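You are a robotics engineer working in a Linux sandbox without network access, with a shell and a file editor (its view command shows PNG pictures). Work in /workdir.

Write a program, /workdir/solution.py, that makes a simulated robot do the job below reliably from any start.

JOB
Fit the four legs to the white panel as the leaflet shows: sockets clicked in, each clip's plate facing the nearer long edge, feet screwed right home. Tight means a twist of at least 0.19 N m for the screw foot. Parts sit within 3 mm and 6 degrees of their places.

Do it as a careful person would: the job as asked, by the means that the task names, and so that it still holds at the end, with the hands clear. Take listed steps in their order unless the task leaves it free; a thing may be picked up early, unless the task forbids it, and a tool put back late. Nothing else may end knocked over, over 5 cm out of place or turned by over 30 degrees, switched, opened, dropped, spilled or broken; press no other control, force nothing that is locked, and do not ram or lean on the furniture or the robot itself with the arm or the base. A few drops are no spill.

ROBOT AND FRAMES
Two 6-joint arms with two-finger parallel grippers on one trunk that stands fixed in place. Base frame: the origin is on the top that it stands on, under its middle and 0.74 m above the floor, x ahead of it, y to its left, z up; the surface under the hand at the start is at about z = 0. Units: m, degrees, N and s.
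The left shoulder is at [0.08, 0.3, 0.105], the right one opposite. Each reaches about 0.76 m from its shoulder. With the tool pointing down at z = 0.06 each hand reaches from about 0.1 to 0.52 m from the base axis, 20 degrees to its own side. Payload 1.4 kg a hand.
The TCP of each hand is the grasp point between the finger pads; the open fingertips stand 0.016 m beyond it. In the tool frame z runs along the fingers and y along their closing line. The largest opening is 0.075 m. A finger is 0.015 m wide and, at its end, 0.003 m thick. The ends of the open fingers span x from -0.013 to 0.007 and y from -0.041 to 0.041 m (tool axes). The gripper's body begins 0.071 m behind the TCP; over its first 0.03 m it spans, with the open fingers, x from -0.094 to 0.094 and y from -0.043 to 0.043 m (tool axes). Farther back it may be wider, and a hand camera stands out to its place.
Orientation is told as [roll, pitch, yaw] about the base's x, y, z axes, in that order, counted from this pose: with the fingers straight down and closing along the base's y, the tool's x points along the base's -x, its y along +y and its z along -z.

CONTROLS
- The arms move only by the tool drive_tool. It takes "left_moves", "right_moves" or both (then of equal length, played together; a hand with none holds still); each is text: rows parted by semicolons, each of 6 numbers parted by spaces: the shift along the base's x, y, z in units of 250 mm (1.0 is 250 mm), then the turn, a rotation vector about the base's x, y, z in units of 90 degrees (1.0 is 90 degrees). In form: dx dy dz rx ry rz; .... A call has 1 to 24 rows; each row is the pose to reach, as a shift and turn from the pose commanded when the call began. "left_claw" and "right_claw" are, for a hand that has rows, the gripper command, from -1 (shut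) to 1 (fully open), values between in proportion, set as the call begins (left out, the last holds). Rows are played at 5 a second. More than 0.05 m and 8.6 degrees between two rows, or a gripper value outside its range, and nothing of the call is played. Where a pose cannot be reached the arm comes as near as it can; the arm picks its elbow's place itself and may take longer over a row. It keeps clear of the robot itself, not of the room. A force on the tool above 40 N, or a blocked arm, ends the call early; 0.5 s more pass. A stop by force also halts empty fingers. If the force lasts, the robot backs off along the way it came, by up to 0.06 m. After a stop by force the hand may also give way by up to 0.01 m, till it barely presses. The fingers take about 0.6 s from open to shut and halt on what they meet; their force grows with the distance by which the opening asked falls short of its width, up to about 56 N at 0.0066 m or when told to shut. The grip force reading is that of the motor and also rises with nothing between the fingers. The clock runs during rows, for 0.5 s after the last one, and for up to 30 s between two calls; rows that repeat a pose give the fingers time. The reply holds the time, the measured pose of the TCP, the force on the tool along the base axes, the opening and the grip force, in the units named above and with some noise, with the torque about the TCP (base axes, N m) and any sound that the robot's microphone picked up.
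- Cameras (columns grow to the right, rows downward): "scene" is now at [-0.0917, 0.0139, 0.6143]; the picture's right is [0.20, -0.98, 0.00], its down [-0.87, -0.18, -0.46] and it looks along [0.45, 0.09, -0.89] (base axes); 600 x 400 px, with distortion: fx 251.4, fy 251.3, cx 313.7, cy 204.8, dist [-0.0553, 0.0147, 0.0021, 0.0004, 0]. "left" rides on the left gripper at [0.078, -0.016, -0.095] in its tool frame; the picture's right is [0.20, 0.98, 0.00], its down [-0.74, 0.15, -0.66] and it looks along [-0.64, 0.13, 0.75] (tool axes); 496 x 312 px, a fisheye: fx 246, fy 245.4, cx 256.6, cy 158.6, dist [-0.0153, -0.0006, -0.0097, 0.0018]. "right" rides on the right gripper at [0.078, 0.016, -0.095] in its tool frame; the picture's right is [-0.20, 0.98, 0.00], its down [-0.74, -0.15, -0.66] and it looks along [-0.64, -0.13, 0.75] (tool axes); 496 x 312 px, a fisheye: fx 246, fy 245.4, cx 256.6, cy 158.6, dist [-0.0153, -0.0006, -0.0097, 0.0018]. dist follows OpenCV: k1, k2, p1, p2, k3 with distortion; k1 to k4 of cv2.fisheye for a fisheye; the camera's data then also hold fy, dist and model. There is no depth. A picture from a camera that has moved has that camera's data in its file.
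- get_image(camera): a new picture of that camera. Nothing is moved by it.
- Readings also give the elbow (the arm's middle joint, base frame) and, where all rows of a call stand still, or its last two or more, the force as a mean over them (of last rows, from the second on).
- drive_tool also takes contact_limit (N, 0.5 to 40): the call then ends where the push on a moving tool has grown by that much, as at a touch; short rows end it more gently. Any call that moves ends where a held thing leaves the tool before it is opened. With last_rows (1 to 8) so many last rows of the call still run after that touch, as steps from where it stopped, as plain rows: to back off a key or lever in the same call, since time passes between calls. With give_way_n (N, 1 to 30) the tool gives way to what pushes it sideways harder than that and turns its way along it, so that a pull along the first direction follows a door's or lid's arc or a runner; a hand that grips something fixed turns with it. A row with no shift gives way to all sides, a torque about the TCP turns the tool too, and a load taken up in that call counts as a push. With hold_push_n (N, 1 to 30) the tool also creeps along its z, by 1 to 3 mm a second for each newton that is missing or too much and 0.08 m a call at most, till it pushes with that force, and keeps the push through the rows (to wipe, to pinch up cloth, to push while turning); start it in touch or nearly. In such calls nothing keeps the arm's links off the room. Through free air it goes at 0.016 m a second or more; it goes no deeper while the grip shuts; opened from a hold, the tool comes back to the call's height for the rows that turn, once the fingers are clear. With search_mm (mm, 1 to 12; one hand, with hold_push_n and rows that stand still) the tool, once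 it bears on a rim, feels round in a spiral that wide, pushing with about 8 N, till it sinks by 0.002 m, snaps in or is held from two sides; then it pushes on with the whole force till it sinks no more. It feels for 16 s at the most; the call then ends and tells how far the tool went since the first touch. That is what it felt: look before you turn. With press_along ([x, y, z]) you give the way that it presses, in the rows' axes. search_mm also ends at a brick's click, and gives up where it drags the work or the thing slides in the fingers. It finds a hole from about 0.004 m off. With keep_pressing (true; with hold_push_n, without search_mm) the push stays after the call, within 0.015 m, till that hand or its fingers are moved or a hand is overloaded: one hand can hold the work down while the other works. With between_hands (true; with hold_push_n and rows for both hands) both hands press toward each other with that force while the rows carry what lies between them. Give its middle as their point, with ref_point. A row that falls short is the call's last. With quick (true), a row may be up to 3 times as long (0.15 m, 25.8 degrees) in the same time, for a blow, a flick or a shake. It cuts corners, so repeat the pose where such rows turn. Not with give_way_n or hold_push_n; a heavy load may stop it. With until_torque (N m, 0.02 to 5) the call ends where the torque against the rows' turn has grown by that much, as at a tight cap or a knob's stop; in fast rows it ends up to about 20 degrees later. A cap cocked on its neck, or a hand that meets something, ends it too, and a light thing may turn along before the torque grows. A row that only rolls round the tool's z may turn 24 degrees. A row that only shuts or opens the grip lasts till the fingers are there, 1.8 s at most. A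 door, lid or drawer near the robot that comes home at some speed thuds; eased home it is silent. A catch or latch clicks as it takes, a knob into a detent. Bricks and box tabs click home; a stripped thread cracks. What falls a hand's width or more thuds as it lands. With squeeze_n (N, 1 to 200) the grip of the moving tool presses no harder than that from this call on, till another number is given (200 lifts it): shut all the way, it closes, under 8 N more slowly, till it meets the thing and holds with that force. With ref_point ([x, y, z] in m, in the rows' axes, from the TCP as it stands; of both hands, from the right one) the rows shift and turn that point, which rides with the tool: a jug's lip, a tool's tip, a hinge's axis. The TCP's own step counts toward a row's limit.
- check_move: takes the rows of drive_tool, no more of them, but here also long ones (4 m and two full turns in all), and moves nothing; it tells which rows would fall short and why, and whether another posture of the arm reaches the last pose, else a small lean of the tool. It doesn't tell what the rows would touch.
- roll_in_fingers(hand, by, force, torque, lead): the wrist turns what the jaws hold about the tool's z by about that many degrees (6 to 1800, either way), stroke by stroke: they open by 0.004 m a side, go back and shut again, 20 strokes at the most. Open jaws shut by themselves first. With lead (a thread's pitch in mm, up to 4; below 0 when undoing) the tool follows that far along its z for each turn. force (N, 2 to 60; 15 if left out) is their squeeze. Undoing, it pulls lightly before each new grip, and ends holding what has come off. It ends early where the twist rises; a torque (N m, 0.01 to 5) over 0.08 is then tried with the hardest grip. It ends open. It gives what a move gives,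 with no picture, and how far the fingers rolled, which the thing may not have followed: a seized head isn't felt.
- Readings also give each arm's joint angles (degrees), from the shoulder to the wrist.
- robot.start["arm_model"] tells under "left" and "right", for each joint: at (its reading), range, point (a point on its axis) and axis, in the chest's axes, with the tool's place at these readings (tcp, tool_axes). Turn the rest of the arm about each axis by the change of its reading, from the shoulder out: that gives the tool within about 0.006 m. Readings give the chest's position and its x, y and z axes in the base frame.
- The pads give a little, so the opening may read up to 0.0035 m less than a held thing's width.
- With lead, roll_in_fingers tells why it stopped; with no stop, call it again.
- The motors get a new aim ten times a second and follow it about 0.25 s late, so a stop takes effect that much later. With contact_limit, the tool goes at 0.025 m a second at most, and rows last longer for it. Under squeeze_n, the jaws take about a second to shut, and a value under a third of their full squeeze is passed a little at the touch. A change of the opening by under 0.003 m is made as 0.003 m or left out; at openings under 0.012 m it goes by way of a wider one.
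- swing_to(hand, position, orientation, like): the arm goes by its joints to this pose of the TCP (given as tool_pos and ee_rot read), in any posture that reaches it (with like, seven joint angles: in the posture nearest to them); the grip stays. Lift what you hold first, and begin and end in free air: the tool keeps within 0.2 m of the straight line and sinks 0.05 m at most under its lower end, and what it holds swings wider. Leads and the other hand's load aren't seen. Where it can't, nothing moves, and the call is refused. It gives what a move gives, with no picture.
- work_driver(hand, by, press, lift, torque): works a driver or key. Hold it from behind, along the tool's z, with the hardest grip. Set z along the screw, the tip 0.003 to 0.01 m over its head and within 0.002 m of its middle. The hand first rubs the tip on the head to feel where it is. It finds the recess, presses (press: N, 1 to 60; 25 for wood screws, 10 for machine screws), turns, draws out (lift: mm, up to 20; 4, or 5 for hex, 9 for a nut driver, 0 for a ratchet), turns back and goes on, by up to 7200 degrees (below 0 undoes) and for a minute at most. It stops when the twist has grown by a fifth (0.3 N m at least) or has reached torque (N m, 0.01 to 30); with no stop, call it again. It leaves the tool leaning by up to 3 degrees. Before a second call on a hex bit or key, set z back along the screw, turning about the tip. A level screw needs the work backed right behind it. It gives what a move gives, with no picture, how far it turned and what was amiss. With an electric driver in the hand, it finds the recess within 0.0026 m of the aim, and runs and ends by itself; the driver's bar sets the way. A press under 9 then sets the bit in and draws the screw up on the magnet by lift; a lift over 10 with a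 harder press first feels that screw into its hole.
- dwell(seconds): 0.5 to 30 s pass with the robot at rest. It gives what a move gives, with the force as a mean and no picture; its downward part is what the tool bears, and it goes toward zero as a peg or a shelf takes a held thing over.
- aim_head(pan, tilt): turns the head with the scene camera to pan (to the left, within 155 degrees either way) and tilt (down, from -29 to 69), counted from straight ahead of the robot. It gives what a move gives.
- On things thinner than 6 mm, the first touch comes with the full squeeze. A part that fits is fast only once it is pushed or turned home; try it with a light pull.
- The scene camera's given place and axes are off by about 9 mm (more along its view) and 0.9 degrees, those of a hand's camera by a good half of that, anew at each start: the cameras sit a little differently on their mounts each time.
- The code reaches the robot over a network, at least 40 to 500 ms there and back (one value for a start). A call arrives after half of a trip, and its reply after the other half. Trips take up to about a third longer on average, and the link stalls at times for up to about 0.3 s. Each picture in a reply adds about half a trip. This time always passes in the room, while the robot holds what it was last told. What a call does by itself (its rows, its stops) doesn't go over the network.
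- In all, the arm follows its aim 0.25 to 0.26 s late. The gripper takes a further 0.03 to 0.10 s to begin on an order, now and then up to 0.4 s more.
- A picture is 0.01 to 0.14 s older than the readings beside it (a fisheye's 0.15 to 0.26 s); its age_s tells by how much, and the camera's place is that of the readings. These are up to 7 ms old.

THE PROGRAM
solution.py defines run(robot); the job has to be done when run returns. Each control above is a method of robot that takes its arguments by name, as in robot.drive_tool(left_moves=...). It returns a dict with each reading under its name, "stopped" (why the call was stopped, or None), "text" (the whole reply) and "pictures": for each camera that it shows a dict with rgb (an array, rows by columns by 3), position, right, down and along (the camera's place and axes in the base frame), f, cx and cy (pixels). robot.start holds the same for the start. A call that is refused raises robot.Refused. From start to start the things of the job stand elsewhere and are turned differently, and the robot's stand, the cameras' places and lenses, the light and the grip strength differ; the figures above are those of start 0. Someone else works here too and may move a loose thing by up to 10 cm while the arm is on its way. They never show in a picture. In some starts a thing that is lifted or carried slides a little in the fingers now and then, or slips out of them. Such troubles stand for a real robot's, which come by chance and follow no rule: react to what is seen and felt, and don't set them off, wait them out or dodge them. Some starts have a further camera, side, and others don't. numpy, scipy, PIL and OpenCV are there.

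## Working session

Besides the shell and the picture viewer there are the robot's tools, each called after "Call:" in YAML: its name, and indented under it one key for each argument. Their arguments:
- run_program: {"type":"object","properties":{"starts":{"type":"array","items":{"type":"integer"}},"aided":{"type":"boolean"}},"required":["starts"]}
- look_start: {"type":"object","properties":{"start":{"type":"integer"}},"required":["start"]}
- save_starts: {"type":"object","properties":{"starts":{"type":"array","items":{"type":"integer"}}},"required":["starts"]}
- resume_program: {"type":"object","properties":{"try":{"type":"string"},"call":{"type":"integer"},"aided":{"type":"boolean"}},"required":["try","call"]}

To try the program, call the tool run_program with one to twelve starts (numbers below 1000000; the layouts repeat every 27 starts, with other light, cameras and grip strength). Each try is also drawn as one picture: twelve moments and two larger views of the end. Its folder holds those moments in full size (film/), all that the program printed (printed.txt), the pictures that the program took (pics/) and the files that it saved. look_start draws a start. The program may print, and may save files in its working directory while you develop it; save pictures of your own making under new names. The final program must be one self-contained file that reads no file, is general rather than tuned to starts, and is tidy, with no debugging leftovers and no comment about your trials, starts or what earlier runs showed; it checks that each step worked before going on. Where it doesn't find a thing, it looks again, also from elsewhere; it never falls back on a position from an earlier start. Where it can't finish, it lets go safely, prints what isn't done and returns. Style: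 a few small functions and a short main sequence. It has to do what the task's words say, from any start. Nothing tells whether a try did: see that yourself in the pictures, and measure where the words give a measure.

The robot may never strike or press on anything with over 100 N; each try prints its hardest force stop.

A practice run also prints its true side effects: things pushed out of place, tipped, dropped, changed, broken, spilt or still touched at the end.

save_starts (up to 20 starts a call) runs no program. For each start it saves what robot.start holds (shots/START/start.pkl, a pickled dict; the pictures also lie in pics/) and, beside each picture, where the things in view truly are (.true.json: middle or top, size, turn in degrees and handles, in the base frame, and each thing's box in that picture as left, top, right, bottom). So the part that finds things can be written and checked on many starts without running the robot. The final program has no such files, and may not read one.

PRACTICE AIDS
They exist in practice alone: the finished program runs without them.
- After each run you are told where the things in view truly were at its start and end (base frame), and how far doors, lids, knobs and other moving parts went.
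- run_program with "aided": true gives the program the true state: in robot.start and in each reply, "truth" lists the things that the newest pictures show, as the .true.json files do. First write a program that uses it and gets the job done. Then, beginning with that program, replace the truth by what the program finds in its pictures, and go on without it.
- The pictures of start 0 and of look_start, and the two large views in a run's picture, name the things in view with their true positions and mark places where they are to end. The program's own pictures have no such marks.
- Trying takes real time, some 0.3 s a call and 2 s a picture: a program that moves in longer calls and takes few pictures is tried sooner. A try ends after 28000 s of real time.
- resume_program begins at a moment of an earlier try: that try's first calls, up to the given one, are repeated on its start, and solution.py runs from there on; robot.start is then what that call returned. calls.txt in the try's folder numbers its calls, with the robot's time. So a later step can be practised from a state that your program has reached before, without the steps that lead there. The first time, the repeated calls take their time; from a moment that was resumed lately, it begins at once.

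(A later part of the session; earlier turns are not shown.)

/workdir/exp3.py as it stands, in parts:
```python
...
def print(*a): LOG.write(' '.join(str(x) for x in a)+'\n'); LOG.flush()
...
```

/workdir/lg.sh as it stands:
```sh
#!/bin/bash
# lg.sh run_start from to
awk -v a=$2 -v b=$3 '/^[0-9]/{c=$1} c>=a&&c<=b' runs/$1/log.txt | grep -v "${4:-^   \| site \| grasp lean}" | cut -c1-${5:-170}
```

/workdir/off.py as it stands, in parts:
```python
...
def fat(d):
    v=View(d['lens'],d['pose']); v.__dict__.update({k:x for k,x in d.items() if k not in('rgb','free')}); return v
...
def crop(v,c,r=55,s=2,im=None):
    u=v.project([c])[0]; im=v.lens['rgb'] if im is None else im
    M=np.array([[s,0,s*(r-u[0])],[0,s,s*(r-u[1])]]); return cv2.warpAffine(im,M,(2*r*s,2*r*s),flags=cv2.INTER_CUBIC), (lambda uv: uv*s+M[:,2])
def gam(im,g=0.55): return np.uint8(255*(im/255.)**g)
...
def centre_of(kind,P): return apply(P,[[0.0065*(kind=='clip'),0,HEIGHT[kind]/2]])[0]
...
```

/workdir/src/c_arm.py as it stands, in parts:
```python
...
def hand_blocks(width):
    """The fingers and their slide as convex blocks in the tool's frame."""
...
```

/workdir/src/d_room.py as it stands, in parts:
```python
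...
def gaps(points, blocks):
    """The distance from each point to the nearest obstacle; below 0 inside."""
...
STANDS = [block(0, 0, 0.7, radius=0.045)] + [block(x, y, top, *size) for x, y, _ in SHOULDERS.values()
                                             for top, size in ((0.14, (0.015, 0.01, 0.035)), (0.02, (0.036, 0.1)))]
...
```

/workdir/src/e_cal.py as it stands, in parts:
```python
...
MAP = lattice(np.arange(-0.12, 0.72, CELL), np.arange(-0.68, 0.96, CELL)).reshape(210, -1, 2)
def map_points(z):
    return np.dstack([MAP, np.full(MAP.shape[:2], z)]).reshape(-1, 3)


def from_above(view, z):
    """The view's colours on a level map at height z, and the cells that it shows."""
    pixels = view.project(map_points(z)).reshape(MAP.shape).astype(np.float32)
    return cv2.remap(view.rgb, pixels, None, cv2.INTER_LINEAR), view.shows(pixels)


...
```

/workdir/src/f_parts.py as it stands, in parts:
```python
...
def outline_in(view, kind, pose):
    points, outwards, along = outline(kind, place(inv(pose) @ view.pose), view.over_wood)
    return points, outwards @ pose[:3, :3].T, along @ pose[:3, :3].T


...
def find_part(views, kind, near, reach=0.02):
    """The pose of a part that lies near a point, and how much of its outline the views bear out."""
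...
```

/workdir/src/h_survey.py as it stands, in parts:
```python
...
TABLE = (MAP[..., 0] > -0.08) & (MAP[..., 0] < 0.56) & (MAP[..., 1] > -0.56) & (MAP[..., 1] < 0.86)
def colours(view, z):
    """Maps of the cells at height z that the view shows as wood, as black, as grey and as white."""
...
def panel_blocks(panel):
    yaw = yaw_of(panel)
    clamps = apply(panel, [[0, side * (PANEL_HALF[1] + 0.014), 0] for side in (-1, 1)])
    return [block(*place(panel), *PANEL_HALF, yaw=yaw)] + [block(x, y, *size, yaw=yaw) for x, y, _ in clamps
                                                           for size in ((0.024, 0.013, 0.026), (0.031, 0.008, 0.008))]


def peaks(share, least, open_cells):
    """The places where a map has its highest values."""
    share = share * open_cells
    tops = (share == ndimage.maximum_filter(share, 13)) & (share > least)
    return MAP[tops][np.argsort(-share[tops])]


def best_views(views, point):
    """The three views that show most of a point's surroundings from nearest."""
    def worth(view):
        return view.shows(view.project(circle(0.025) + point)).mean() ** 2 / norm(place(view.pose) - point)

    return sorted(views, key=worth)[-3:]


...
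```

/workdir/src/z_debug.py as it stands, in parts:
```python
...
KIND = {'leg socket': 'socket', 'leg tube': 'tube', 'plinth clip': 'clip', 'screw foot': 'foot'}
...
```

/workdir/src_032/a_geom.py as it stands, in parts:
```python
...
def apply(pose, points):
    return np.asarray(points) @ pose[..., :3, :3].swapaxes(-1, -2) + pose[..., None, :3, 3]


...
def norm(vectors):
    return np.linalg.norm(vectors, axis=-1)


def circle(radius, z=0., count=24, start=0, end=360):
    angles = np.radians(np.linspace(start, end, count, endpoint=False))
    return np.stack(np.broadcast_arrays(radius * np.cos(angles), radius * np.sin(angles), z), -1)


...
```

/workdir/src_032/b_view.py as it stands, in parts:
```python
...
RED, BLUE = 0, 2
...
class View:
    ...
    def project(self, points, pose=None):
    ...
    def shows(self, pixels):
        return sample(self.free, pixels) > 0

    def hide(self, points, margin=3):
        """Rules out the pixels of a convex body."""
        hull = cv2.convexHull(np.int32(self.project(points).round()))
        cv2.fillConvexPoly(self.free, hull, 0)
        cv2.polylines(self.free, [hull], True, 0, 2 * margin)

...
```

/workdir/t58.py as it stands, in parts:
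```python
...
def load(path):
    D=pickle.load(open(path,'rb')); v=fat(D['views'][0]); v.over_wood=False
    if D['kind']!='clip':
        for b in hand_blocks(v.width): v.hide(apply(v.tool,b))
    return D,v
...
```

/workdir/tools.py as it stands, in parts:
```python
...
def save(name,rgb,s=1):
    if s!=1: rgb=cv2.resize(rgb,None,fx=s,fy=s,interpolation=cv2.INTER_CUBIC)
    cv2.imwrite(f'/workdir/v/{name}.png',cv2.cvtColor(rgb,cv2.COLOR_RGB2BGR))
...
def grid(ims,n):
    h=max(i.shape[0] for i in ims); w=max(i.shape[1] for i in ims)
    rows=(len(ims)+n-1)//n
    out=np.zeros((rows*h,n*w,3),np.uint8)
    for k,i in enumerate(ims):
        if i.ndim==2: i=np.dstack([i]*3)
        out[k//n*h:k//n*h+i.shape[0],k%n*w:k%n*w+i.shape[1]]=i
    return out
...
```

```bash
cd /workdir && ./lg.sh 038_start235 0 460 'site\|grasp lean\|    push\|clip \[\|foot \[\|tube \[' 150 | tail -32; echo; ./lg.sh 038_start296 0 720 'site\|grasp lean\|    push\|clip \[\|foot \[\| hop\| load\|mouth\|under\|seated\|fitted\|shut\|carry' 150
```

```text
194 !! drive_tool  heard: snap
196    hop [0. 0.] True [ -0.9   0.2 -11.3] [-1.1 -0.6  3.5]
204   fitted 0.7755 [1.7 1.  1.3] [-0.5  1.  -0. ] [0.255 0.357 0.027] tilt 1 | ok off [-10   6   1] tilt 1 yaw -123
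205 CHECKPOINT
205 move socket leg 2 risk 1.581 left [0.2483 0.5752 0.0352] direct
209   look 0.7501 [0.249 0.577 0.036] tilt 0 | ok off [-16   7   2] tilt 0 yaw -90
212   look 0.7504 [0.249 0.577 0.036] tilt 0 | ok off [-16   7   2] tilt 0 yaw -90
215   look 0.752 [0.249 0.577 0.036] tilt 0 | ok off [-16   7   2] tilt 0 yaw -90
220   shut [ 0.3 -0.6  0.1] [ 0.6 -0.7 -1.1] 38.4
225   load 0.6361 [-0.8  0.2  0.4] [ 0.4 -0.3 -0.1] 38.4 [0.25  0.578 0.081] tilt 1 | ok off [-16   7   2] tilt 0 yaw -90
225   carry risk 1.773 [-37.  -6. 116.  57.  -0.  -5.]
230   load 0.6708 [-0.2 -0.1  0. ] [ 0.  -0.7 -0. ] 38.4 [0.256 0.155 0.056] tilt 1 | ok off [-6  5  0] tilt 0 yaw 166
230   mouth 0.6402 [ 1.2 -0.1 -0.1]
242 !! drive_tool  heard: snap
244    hop [0. 0.] True [  0.1  -1.  -12. ] [ 0.4 -0.9  5.2]
252   fitted 0.7805 [ 1.5 -0.6  0.8] [-0.   0.6 -0. ] [0.259 0.155 0.026] tilt 1 | ok off [-6  5  0] tilt 0 yaw 166
253 CHECKPOINT
253 move socket leg 1 risk 3.219 left [0.1934 0.4662 0.0244] direct
258   look 0.304 [0.197 0.47  0.022] tilt 37 | ok off [-10   8   0] tilt 37 yaw -13
258 FAILED a socket is no longer where it was
348 survey
   socket [0.194 0.466 0.025] tilt 38 | ok off [-13   4   3] tilt 37 yaw -13
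   socket [0.253 0.798 0.019] tilt 30 | ok off [-22   9  -1] tilt 30 yaw -145
348 move socket leg 1 risk 3.096 left [0.194  0.466  0.0253] direct
353   look 0.2882 [0.197 0.47  0.022] tilt 37 | ok off [-10   8   0] tilt 37 yaw -13
353 FAILED a socket is no longer where it was
438 survey
   socket [0.193 0.467 0.024] tilt 38 | ok off [-14   5   2] tilt 37 yaw -13
   socket [0.256 0.799 0.02 ] tilt 30 | ok off [-18  10   0] tilt 30 yaw -145
438 move socket leg 1 risk 3.227 left [0.1933 0.4669 0.0241] direct
443   look 0.2882 [0.197 0.47  0.022] tilt 37 | ok off [-10   8   0] tilt 37 yaw -13
443 FAILED a socket is no longer where it was

69 cal 0.2844 2319 [0.3265 0.1427 0.018 ] -1.458 [[-0.9 -0.1  0.4  0.4  0.3  0.3  0.3 -2.5  1.2  1.  -0.9 -0.8  0.3  1.1 -0.2 -0.6 -0.1 -0.4  0.3  0.3
 [-0.9  0.6 -0.8  2.8  0.2 -1.3 -0.2 -0.3  0.   1.6  0.2  0.8 -1.6  0.2  0.1  0.1 -0.3 -1.2 -1.  -0.3]] [0.3013 0.5401 1.0265 0.0819 1.2361 0.3428 0.6
156 leaflet 1.587 14 [0.6056 0.2233 0.    ]
156 survey
   socket [0.266 0.541 0.033] tilt 0 | ok off [ 1 -4 -1] tilt 0 yaw -90
   tube [0.088 0.596 0.047] tilt 1 | ok off [ 2  1 -1] tilt 0 yaw -95
   socket [0.268 0.617 0.033] tilt 1 | ok off [ 3 -3 -1] tilt 0 yaw -90
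   tube [0.465 0.619 0.045] tilt 1 | ok off [ 5 -5 -3] tilt 0 yaw 11
   socket [0.235 0.323 0.018] tilt 30 | ok off [-3 -5 -2] tilt 29 yaw 84
   tube [0.421 0.528 0.045] tilt 1 | ok off [ 2 -6 -3] tilt 0 yaw 33
157 CHECKPOINT
157 move socket leg 3 risk 1.504 left [0.2659 0.5413 0.033 ] direct
162   look 0.75 [0.266 0.541 0.035] tilt 1 | ok off [ 1 -4  1] tilt 0 yaw -90
165   look 0.742 [0.266 0.541 0.035] tilt 1 | ok off [ 1 -4  1] tilt 0 yaw -90
168   look 0.7359 [0.266 0.541 0.035] tilt 1 | ok off [ 1 -4  1] tilt 0 yaw -90
199 !! drive_tool  heard: snap
210 CHECKPOINT
210 move socket leg 2 risk 1.577 left [0.2678 0.617  0.033 ] direct
214   look 0.7597 [0.269 0.616 0.035] tilt 0 | ok off [ 4 -4  1] tilt 0 yaw -90
217   look 0.7393 [0.268 0.616 0.035] tilt 0 | ok off [ 4 -4  1] tilt 0 yaw -90
220   look 0.7362 [0.268 0.616 0.036] tilt 0 | ok off [ 3 -4  2] tilt 0 yaw -90
249 !! drive_tool  heard: snap
260 CHECKPOINT
260 move socket leg 1 risk 2.486 left [0.2352 0.3231 0.0184] direct
264   look 0.4408 [0.232 0.323 0.017] tilt 31 | ok off [-6 -5 -3] tilt 29 yaw 84
267   look 0.4295 [0.233 0.322 0.019] tilt 31 | ok off [-5 -6 -1] tilt 29 yaw 84
270   look 0.4258 [0.232 0.322 0.02 ] tilt 31 | ok off [-6 -6  0] tilt 29 yaw 84
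298 !! drive_tool  heard: snap
309 CHECKPOINT
309 FAILED no socket can be got to its place
402 survey
   tube [0.09  0.597 0.047] tilt 1 | ok off [ 4  2 -1] tilt 0 yaw -95
   tube [0.465 0.621 0.043] tilt 1 | ok off [ 5 -3 -5] tilt 0 yaw 11
   socket [0.167 0.472 0.019] tilt 2 | ok off [ 0 -1 -1] tilt 0 yaw -155
   tube [0.419 0.526 0.047] tilt 2 | ok off [ 0 -8 -1] tilt 0 yaw 33
402 move socket leg 0 risk 1.985 left [0.1668 0.4721 0.0192] direct
407   look 0.7195 [0.165 0.471 0.021] tilt 1 | ok off [-2 -2  1] tilt 0 yaw -155
410   look 0.7067 [0.165 0.471 0.021] tilt 1 | ok off [-2 -2  2] tilt 0 yaw -155
413   look 0.6925 [0.166 0.471 0.021] tilt 1 | ok off [-1 -2  1] tilt 0 yaw -155
440 !! drive_tool  heard: snap
451 CHECKPOINT
451 move tube leg 2 risk 0.1156 left [0.09   0.5971 0.047 ] direct
455   look 0.8618 [0.089 0.597 0.05 ] tilt 1 | ok off [2 2 2] tilt 0 yaw -95
458   look 0.8634 [0.088 0.597 0.05 ] tilt 1 | ok off [2 2 2] tilt 0 yaw -95
461   look 0.8488 [0.088 0.597 0.05 ] tilt 1 | ok off [2 2 2] tilt 0 yaw -95
504 CHECKPOINT
504 move tube leg 1 risk 0.1579 left [0.4193 0.5258 0.0471] direct
508   look 0.72 [0.423 0.526 0.046] tilt 1 | ok off [ 4 -8 -2] tilt 0 yaw 33
511   look 0.7047 [0.422 0.527 0.047] tilt 1 | ok off [ 3 -7 -1] tilt 0 yaw 33
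514   look 0.6953 [0.422 0.527 0.047] tilt 1 | ok off [ 3 -7 -1] tilt 0 yaw 33
563 CHECKPOINT
563 move tube leg 0 risk 0.3258 left [0.4652 0.6206 0.0426] direct
567   look 0.8705 [0.465 0.616 0.048] tilt 1 | ok off [ 5 -8  0] tilt 0 yaw 11
570   look 0.8609 [0.465 0.616 0.048] tilt 1 | ok off [ 5 -8  0] tilt 0 yaw 11
573   look 0.849 [0.465 0.616 0.048] tilt 1 | ok off [ 4 -8  0] tilt 0 yaw 11
619 CHECKPOINT
619 FAILED no tube can be got to its place
700 survey
700 FAILED no tube can be got to its place
```

```bash
cd /workdir && cat > t60.py <<'E'
from off import *
S.DEBUG=lambda *a,**k:None
def sview(d):
    v=fat(d)
    for b in hand_blocks(v.width): v.hide(apply(v.tool,b))
    return v
if __name__=='__main__':
    ims=[]
    D=pickle.load(open('runs/038_start235/shot_258_lost.pkl','rb')); v=sview(D['views'][0])
    P,s=find_part([v],'socket',centre_of('socket',D['pose'])); print(s)
    im,f=crop(v,centre_of('socket',P),85,2); im=gam(im,0.7); px=v.project(apply(P,outline_in(v,'socket',P)[0]))
    for q,ok in zip(f(px),v.shows(px)): cv2.circle(im,tuple(np.int32(q.round())),1*int(ok),(255,0,0),-1)
    ims.append(im)
    D=pickle.load(open('runs/038_start296/survey_700.pkl','rb')); V=[sview(d) for d in D['views']]
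    print([(t['name'],t['centre'],t['tilt']) for t in D['truth'] if 'tube' in t['name']])
    c=np.array([0.092,0.501,0.048])
    for v in best_views(V,c): ims.append(gam(crop(v,c,85,2)[0],0.7)); print(find_part([v],'tube',c,0.012)[1])
    print(find_part(best_views(V,c),'tube',c,0.012)[1])
    wood, black, grey, white = sum(colours(view, 0.035) for view in V)
    share=cv2.GaussianBlur(black / (black + 2 * wood + white + 0.5), (0, 0), 2)
    i=np.unravel_index(norm(MAP-c[:2]).argmin(),share.shape); print(share[i[0]-4:i[0]+5:2,i[1]-4:i[1]+5:2].round(2))
    ims.append(np.uint8(share*255)); 
    print(peaks(share,0.3,TABLE))
    tools.save('a',tools.grid(ims,3),1.2)
E
python t60.py
```

```text
0.3039631239596148
[('leg tube', [0.086, 0.594, 0.092], 0), ('leg tube', [0.419, 0.534, 0.094], 0), ('leg tube', [0.46, 0.624, 0.092], 0), ('leg tube', [0.564, 0.21, 0.491], 62), ('leg tube', [0.265, 0.049, 0.071], 1), ('leg tube', [0.092, 0.501, 0.048], 0), ('leg tube', [0.405, 0.25, 0.071], 0), ('leg tube', [0.405, 0.05, 0.071], 0)]
0.7650910052784468
0.8198042642548359
0.7574418197535185
0.7269370774673446
[[0.08 0.12 0.15 0.15 0.13]
 [0.09 0.15 0.19 0.21 0.18]
 [0.09 0.13 0.17 0.19 0.16]
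 [0.05 0.08 0.1  0.11 0.09]
 [0.03 0.05 0.06 0.06 0.05]]
[[ 0.276 -0.02 ]
 [ 0.256  0.036]
 [ 0.392  0.044]
 [ 0.344 -0.436]
 [ 0.     0.   ]
 [ 0.4    0.236]
 [-0.036 -0.004]
 [ 0.116  0.084]
 [ 0.396 -0.28 ]
 [ 0.26   0.24 ]
 [ 0.068  0.24 ]
 [ 0.064 -0.24 ]
 [ 0.044  0.284]
 [ 0.064 -0.34 ]
 [-0.016  0.264]
 [-0.08   0.08 ]
 [ 0.256 -0.352]
 [ 0.3   -0.188]
 [ 0.248 -0.084]
 [ 0.244 -0.268]
 [ 0.556  0.116]]
```

View /workdir/v/a.png

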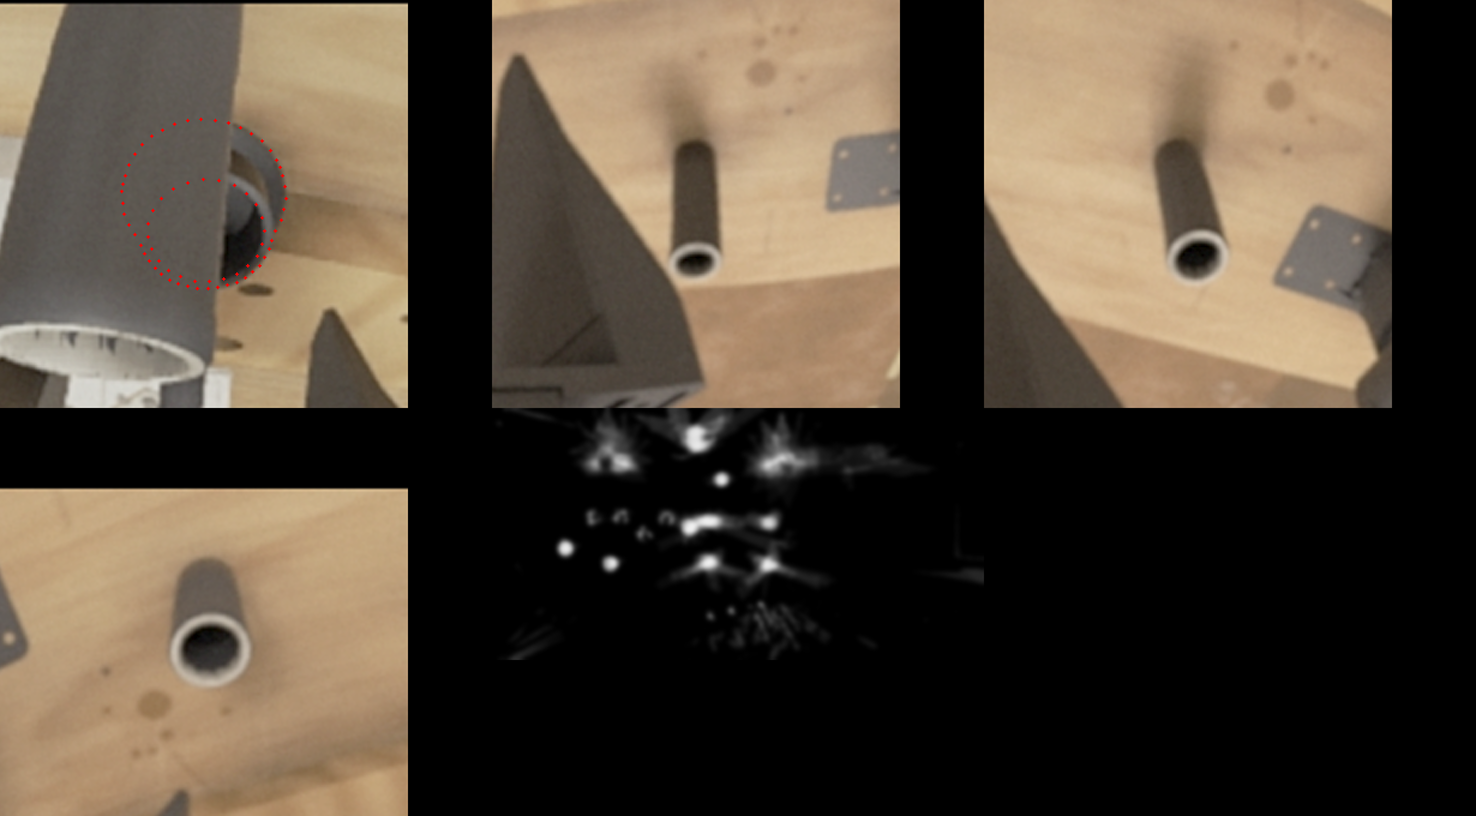

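```bash
cd /workdir && cat > t61.py <<'E'
from t60 import *
import glob
def raw(view,z):
    rgb, seen = from_above(view, z)
    blue, red = (rgb[..., BLUE] + 4) / (rgb[..., RED] + 4), rgb[..., RED]
    blue = blue / np.percentile(blue[seen & TABLE], 25)
    return blue, red / np.median(red[seen & TABLE & (blue < 1.15)]), seen
rules={'old':lambda b,r:(b>1.25)&(r<0.5),'a':lambda b,r:(r<0.5),'b':lambda b,r:(r<0.5)&(b>1.1),'c':lambda b,r:(r<0.35+0.6*(b-1).clip(0,0.3)),'d':lambda b,r:(r<0.42+0.6*(b-1).clip(0,0.3))}
res={k:[] for k in rules}; cnt={k:[] for k in rules}
fs=[sorted(glob.glob(d+'/survey_*.pkl'),key=lambda p:int(p.split('_')[-1][:-4]))[:1] for d in sorted(glob.glob('runs/03[2-8]_start*'))]
for f in sum(fs,[]):
    D=pickle.load(open(f,'rb'))
    if D['calls']>200: continue
    V=[sview(d) for d in D['views']]; R=[raw(v,0.035) for v in V]
    open_cells = TABLE & (gaps(map_points(0.01), panel_blocks(D['panel']) + STANDS).reshape(TABLE.shape) > 0.008)&(MAP[...,0]<0.55)
    for k,rule in rules.items():
        black=sum(rule(b,r)&s for b,r,s in R); wood=sum(~rule(b,r)&(b<1.25)&s for b,r,s in R); white=sum(~rule(b,r)&(b>=1.25)&~((b>1.55)&(r<1.1))&s for b,r,s in R)
        share=cv2.GaussianBlur(np.float32(black/(black+2*wood+white+0.5)),(0,0),2)
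        cnt[k].append(len(peaks(share,0.3,open_cells)))
        for t in D['truth']:
            if KIND.get(t['name'],'clip')!='clip' and t['centre'][2]<0.06: res[k].append((share[norm(MAP-t['centre'][:2])<0.03].max(),KIND[t['name']],f[5:17]))
for k in rules: print(k,len(res[k]),'peaks',np.percentile(cnt[k],[50,100]),[(float(round(a,2)),b,c) for a,b,c in sorted(res[k])[:5]])
E
python t61.py; ./lg.sh 038_start55 2385 2800 'site\|grasp lean\|    push\|clip \[\|socket \[\|tube \[' 150;  ./lg.sh 038_start206 1970 2200 'site\|grasp lean\|    push\|clip \[\|socket \[\|tube \[' 150
```

```text
old 192 peaks [24. 29.] [(0.23999999463558197, 'tube', '038_start296'), (0.2800000011920929, 'tube', '038_start235'), (0.3400000035762787, 'tube', '038_start174'), (0.3400000035762787, 'tube', '032_start12/'), (0.3700000047683716, 'foot', '038_start235')]
a 192 peaks [30. 35.] [(0.41999998688697815, 'foot', '038_start235'), (0.6600000262260437, 'foot', '038_start142'), (0.699999988079071, 'foot', '038_start83/'), (0.7200000286102295, 'tube', '032_start0/s'), (0.7300000190734863, 'socket', '038_start267')]
b 192 peaks [25. 29.] [(0.38999998569488525, 'foot', '038_start235'), (0.6299999952316284, 'socket', '038_start142'), (0.6399999856948853, 'socket', '038_start142'), (0.6600000262260437, 'foot', '038_start142'), (0.6600000262260437, 'tube', '032_start12/')]
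c 192 peaks [27.5 30. ] [(0.5199999809265137, 'foot', '038_start235'), (0.699999988079071, 'socket', '038_start142'), (0.7099999785423279, 'socket', '038_start267'), (0.7099999785423279, 'tube', '038_start296'), (0.7200000286102295, 'tube', '032_start0/s')]
d 192 peaks [32. 35.] [(0.7099999785423279, 'socket', '038_start142'), (0.7200000286102295, 'foot', '038_start235'), (0.7300000190734863, 'tube', '032_start0/s'), (0.7300000190734863, 'socket', '038_start267'), (0.7799999713897705, 'socket', '038_start142')]
2389   clip 0.4371 1.406 [-0.5 -0.3 -0.2] c 2/0 f 58/0 s 63/0 t -107/0 z 0.114 rel 165
2395 CHECKPOINT
2395 FAILED no foot can be got to its place
2488 survey
   foot [0.091 0.004 0.012] tilt 6 | ok off [13  6 -7] tilt 58 yaw 101
2488 move foot leg 3 risk 7.642 left [0.0914 0.0039 0.0116] direct
2494   look 0.3736 [0.096 0.003 0.019] tilt 10 | ok off [18  5  0] tilt 58 yaw 101
2497   look 0.3634 [0.096 0.002 0.018] tilt 13 | ok off [18  4 -1] tilt 58 yaw 101
2500   look 0.25 [0.1   0.005 0.017] tilt 1 | ok off [22  7 -2] tilt 58 yaw 101
2500 FAILED a foot is no longer where it was
2590 survey
   foot [0.09  0.001 0.011] tilt 8 | ok off [12  3 -8] tilt 58 yaw 101
2590 move foot leg None risk 8.147 right [0.0897 0.0007 0.0115] [ 0.11 -0.1   0.  ]
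2594   look 0.2697 [ 0.088 -0.002  0.005] tilt 3 | ok off [ 10   0 -14] tilt 58 yaw 101
2594 FAILED a foot is no longer where it was
2689 survey
2689 FAILED no foot can be got to its place
2781 survey
   foot [0.093 0.003 0.01 ] tilt 8 | ok off [15  5 -9] tilt 58 yaw 101
2781 move foot leg 3 risk 7.807 left [0.0926 0.0034 0.0099] direct
2787   look 0.3049 [0.096 0.004 0.013] tilt 1 | ok off [18  6 -6] tilt 58 yaw 101
2787 FAILED a foot is no longer where it was
1973   clip 0.3669 0.3261 [-0.1  0.2  1.9] c 1/0 f 119/0 s -75/0 t -108/0 z 0.114 rel 227
1979 CHECKPOINT
1979 move foot leg None risk 5.766 right [ 0.1599 -0.249   0.0227] [ 0.13 -0.06  0.  ]
1984   look 0.08523 [ 0.17  -0.271  0.033] tilt 0 | ok off [-15  32  14] tilt 58 yaw -150
1984 FAILED a foot is no longer where it was
2067 survey
2067 FAILED no foot can be got to its place
2162 survey
2162 FAILED no foot can be got to its place
```

```bash
cd /workdir && cat > t62.py <<'E'
import pickle,glob,sys,numpy as np
run,name=sys.argv[1],sys.argv[2]
fs=sorted(glob.glob(f'runs/{run}/shot_*.pkl')+glob.glob(f'runs/{run}/survey_*.pkl'),key=lambda p:int(p.split('/')[-1].split('_')[1].split('.')[0]))
seen={}
for f in fs:
    for t in pickle.load(open(f,'rb'))['truth']:
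        if name in t['name'] and t['centre'][2]<0.05:
            k=(tuple(np.round(t['centre'],3).tolist()),t['tilt']); seen.setdefault(k,[]).append(f.split('/')[-1][:-4])
for k,v in seen.items(): print(k,v[0],'..',v[-1])
E
python t62.py 038_start55 foot; python t62.py 038_start206 foot; grep " move \|screw leg" runs/038_start55/log.txt | cut -c1-130; grep " move \|screw leg" runs/038_start206/log.txt | cut -c1-130 | tail -12
```

```text
((0.178, 0.029, 0.019), 0) survey_149 .. survey_2781
((0.505, -0.023, 0.019), 0) survey_149 .. shot_2165_pick
((0.408, -0.22, 0.019), 0) survey_149 .. shot_1916_pick
((0.099, -0.091, 0.019), 0) survey_149 .. shot_1717_pick
((0.078, -0.002, 0.019), 58) shot_867_pick .. shot_2787_lost
((0.117, 0.01, 0.024), 47) survey_1265 .. survey_2781
((0.43, -0.176, 0.019), 0) survey_153 .. shot_1803_pick
((0.424, -0.34, 0.019), 0) survey_153 .. shot_1631_pick
((0.148, -0.085, 0.019), 0) survey_153 .. shot_1463_pick
((0.154, -0.248, 0.019), 0) survey_153 .. shot_1973_clip
((0.185, -0.303, 0.019), 58) shot_1984_lost .. survey_2349
((0.156, -0.251, 0.019), 0) survey_2067 .. survey_2349
150 move socket leg 2 risk 1.514 left [0.2192 0.5232 0.0356] direct
203 move socket leg 1 risk 1.556 left [0.2194 0.448  0.0344] direct
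255 move socket leg 0 risk 1.692 left [0.1393 0.6548 0.0233] direct
304 move socket leg 3 risk 2.43 left [0.2193 0.7524 0.0244] direct
351 move tube leg 1 risk 0.1391 left [0.3736 0.4147 0.0445] direct
401 move tube leg 0 risk 0.1844 left [0.0389 0.5378 0.0492] direct
451 move tube leg 2 risk 0.7492 left [0.4133 0.7412 0.0471] direct
503 move tube leg 3 risk 1.221 left [0.0411 0.4538 0.0476] direct
556 move clip leg 1 risk 1.16 left [ 0.2894 -0.0967  0.0356] direct
657 move clip leg 2 risk 2.179 left [ 0.2211 -0.0424  0.0366] direct
711 move clip leg None risk 5.32 right [ 0.2406 -0.2     0.0401] [ 0.2213 -0.0432  0.0258]
750 move clip leg 0 risk 2.155 left [ 0.2212 -0.0434  0.0364] direct
815 move clip leg None risk 7.217 left [ 0.2217 -0.1199  0.0363] [ 0.2213 -0.0432  0.0258]
857 move clip leg 3 risk 2.994 left [ 0.2218 -0.043   0.0348] direct
1265 move clip leg 3 risk 2.92 left [ 0.2222 -0.0424  0.0346] direct
1649 move clip leg 3 risk 2.918 left [ 0.2192 -0.0351  0.0387] direct
1707 move foot leg 1 risk 0.4149 left [ 0.1067 -0.0887  0.0211] direct
1757 screw leg 1 risk 0.803 left half 60 lean 15 [ 1.  1. 99. 65.  1.  1.]
1905 move foot leg 2 risk 0.4259 right [ 0.4163 -0.2202  0.0244] direct
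1958 screw leg 2 risk 0.8401 left half 60 lean 15 [-51.  -8. 108.  66.   1.   0.]
2155 move foot leg 0 risk 0.5168 left [ 0.5126 -0.0185  0.019 ] direct
2209 screw leg 0 risk 0.9602 left half 60 lean 20 [-33.  10.  91.  61.   0.  -2.]
2488 move foot leg 3 risk 7.642 left [0.0914 0.0039 0.0116] direct
2590 move foot leg None risk 8.147 right [0.0897 0.0007 0.0115] [ 0.11 -0.1   0.  ]
2781 move foot leg 3 risk 7.807 left [0.0926 0.0034 0.0099] direct
774 move clip leg None risk 5.345 right [ 0.2727 -0.2947  0.0358] [ 0.2703 -0.1457  0.0271]
811 move clip leg 1 risk 1.388 left [ 0.2688 -0.1456  0.0346] direct
1221 move clip leg 1 risk 1.148 left [ 0.2647 -0.1394  0.0389] direct
1355 move clip leg None risk 6.873 right [ 0.2704 -0.3711  0.0359] [ 0.2703 -0.1457  0.0271]
1396 move clip leg 0 risk 2.929 left [ 0.2696 -0.1459  0.0346] direct
1453 move foot leg 1 risk 0.2747 left [ 0.1511 -0.0853  0.0226] direct
1501 screw leg 1 risk 0.9683 left half 60 lean 20 [-16.  10.  91.  59.   0.  -5.]
1620 move foot leg 2 risk 0.2942 right [ 0.4283 -0.3394  0.0223] direct
1669 screw leg 2 risk 0.987 left half 60 lean 15 [-55.  15.  83.  66.   2.  -4.]
1792 move foot leg 0 risk 0.6165 right [ 0.4344 -0.1759  0.018 ] direct
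1848 screw leg 0 risk 1.557 left half 60 lean 30 [-40.  22.  78.  50.   2.   0.]
1979 move foot leg None risk 5.766 right [ 0.1599 -0.249   0.0227] [ 0.13 -0.06  0.  ]
```

```bash
cd /workdir; ls; wc -l src/*.py; cat mk.sh; cat ed.py
```

```text
an1.py
bot0.py
cal1.py
cal2.py
cal3.py
cal4.py
cal5.py
cal6.py
cal7.py
cal8.py
cal9.py
cal_0.pkl
cal_26.pkl
cal_8.pkl
e1.py
ed.py
exp1.py
exp2.py
exp3.py
geo1.py
kin0.py
lg.sh
lib0.py
loose_0.pkl
loose_12.pkl
loose_17.pkl
loose_5.pkl
mk.sh
mock.py
o0.txt
o1.txt
off.py
old
p1.txt
p2.txt
pics
runs
selfs_in.pkl
selfx.npy
sh.py
shots
sm.sh
solution.py
src
src_032
start0
t1.py
t10.py
t11.py
t12.py
t13.py
t14.py
t15.py
t16.py
t17.py
t18.py
t19.py
t2.py
t20.py
t21.py
t22.py
t23.py
t24.py
t25.py
t26.py
t27.py
t28.py
t29.py
t3.py
t30.py
t31.py
t32.py
t33.py
t34.py
t4.py
t40.py
t41.py
t42.py
t43.py
t44.py
t5.py
t50.py
t51.py
t52.py
t53.py
t54.py
t55.py
t56.py
t57.py
t58.py
t59.py
t6.py
t60.py
t61.py
t62.py
t7.py
t8.py
t9.py
tip1.py
tools.py
tr.py
tr2.py
v
x1.py
x10.py
x11.py
x12.py
x13.py
x14.py
x15.py
x16.py
x17.py
x18.py
x19.py
x2.py
x3.py
x4.py
x5.py
x6.py
x7.py
x7a.py
x8.py
x9.py
x9a.py
xs.py
  116 src/a_geom.py
   75 src/b_view.py
  146 src/c_arm.py
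  102 src/d_room.py
  152 src/e_cal.py
  143 src/f_parts.py
   88 src/g_grasp.py
   85 src/h_survey.py
   78 src/i_bench.py
   50 src/j_plan.py
  110 src/k_carry.py
  119 src/l_fit.py
  127 src/m_screw.py
   55 src/y_main.py
   61 src/z_debug.py
 1507 total
#!/bin/bash
cd /workdir; cat src/[a-y]_*.py src/z_debug.py "$@" > solution.py; python -c "import solution"
def rep(f,a,b):
    f=f if '.' in f else __import__('glob').glob(f'/workdir/src/{f}_*.py')[0]
    s=open(f).read(); assert s.count(a)==1,(f,a,s.count(a)); open(f,'w').write(s.replace(a,b))
```

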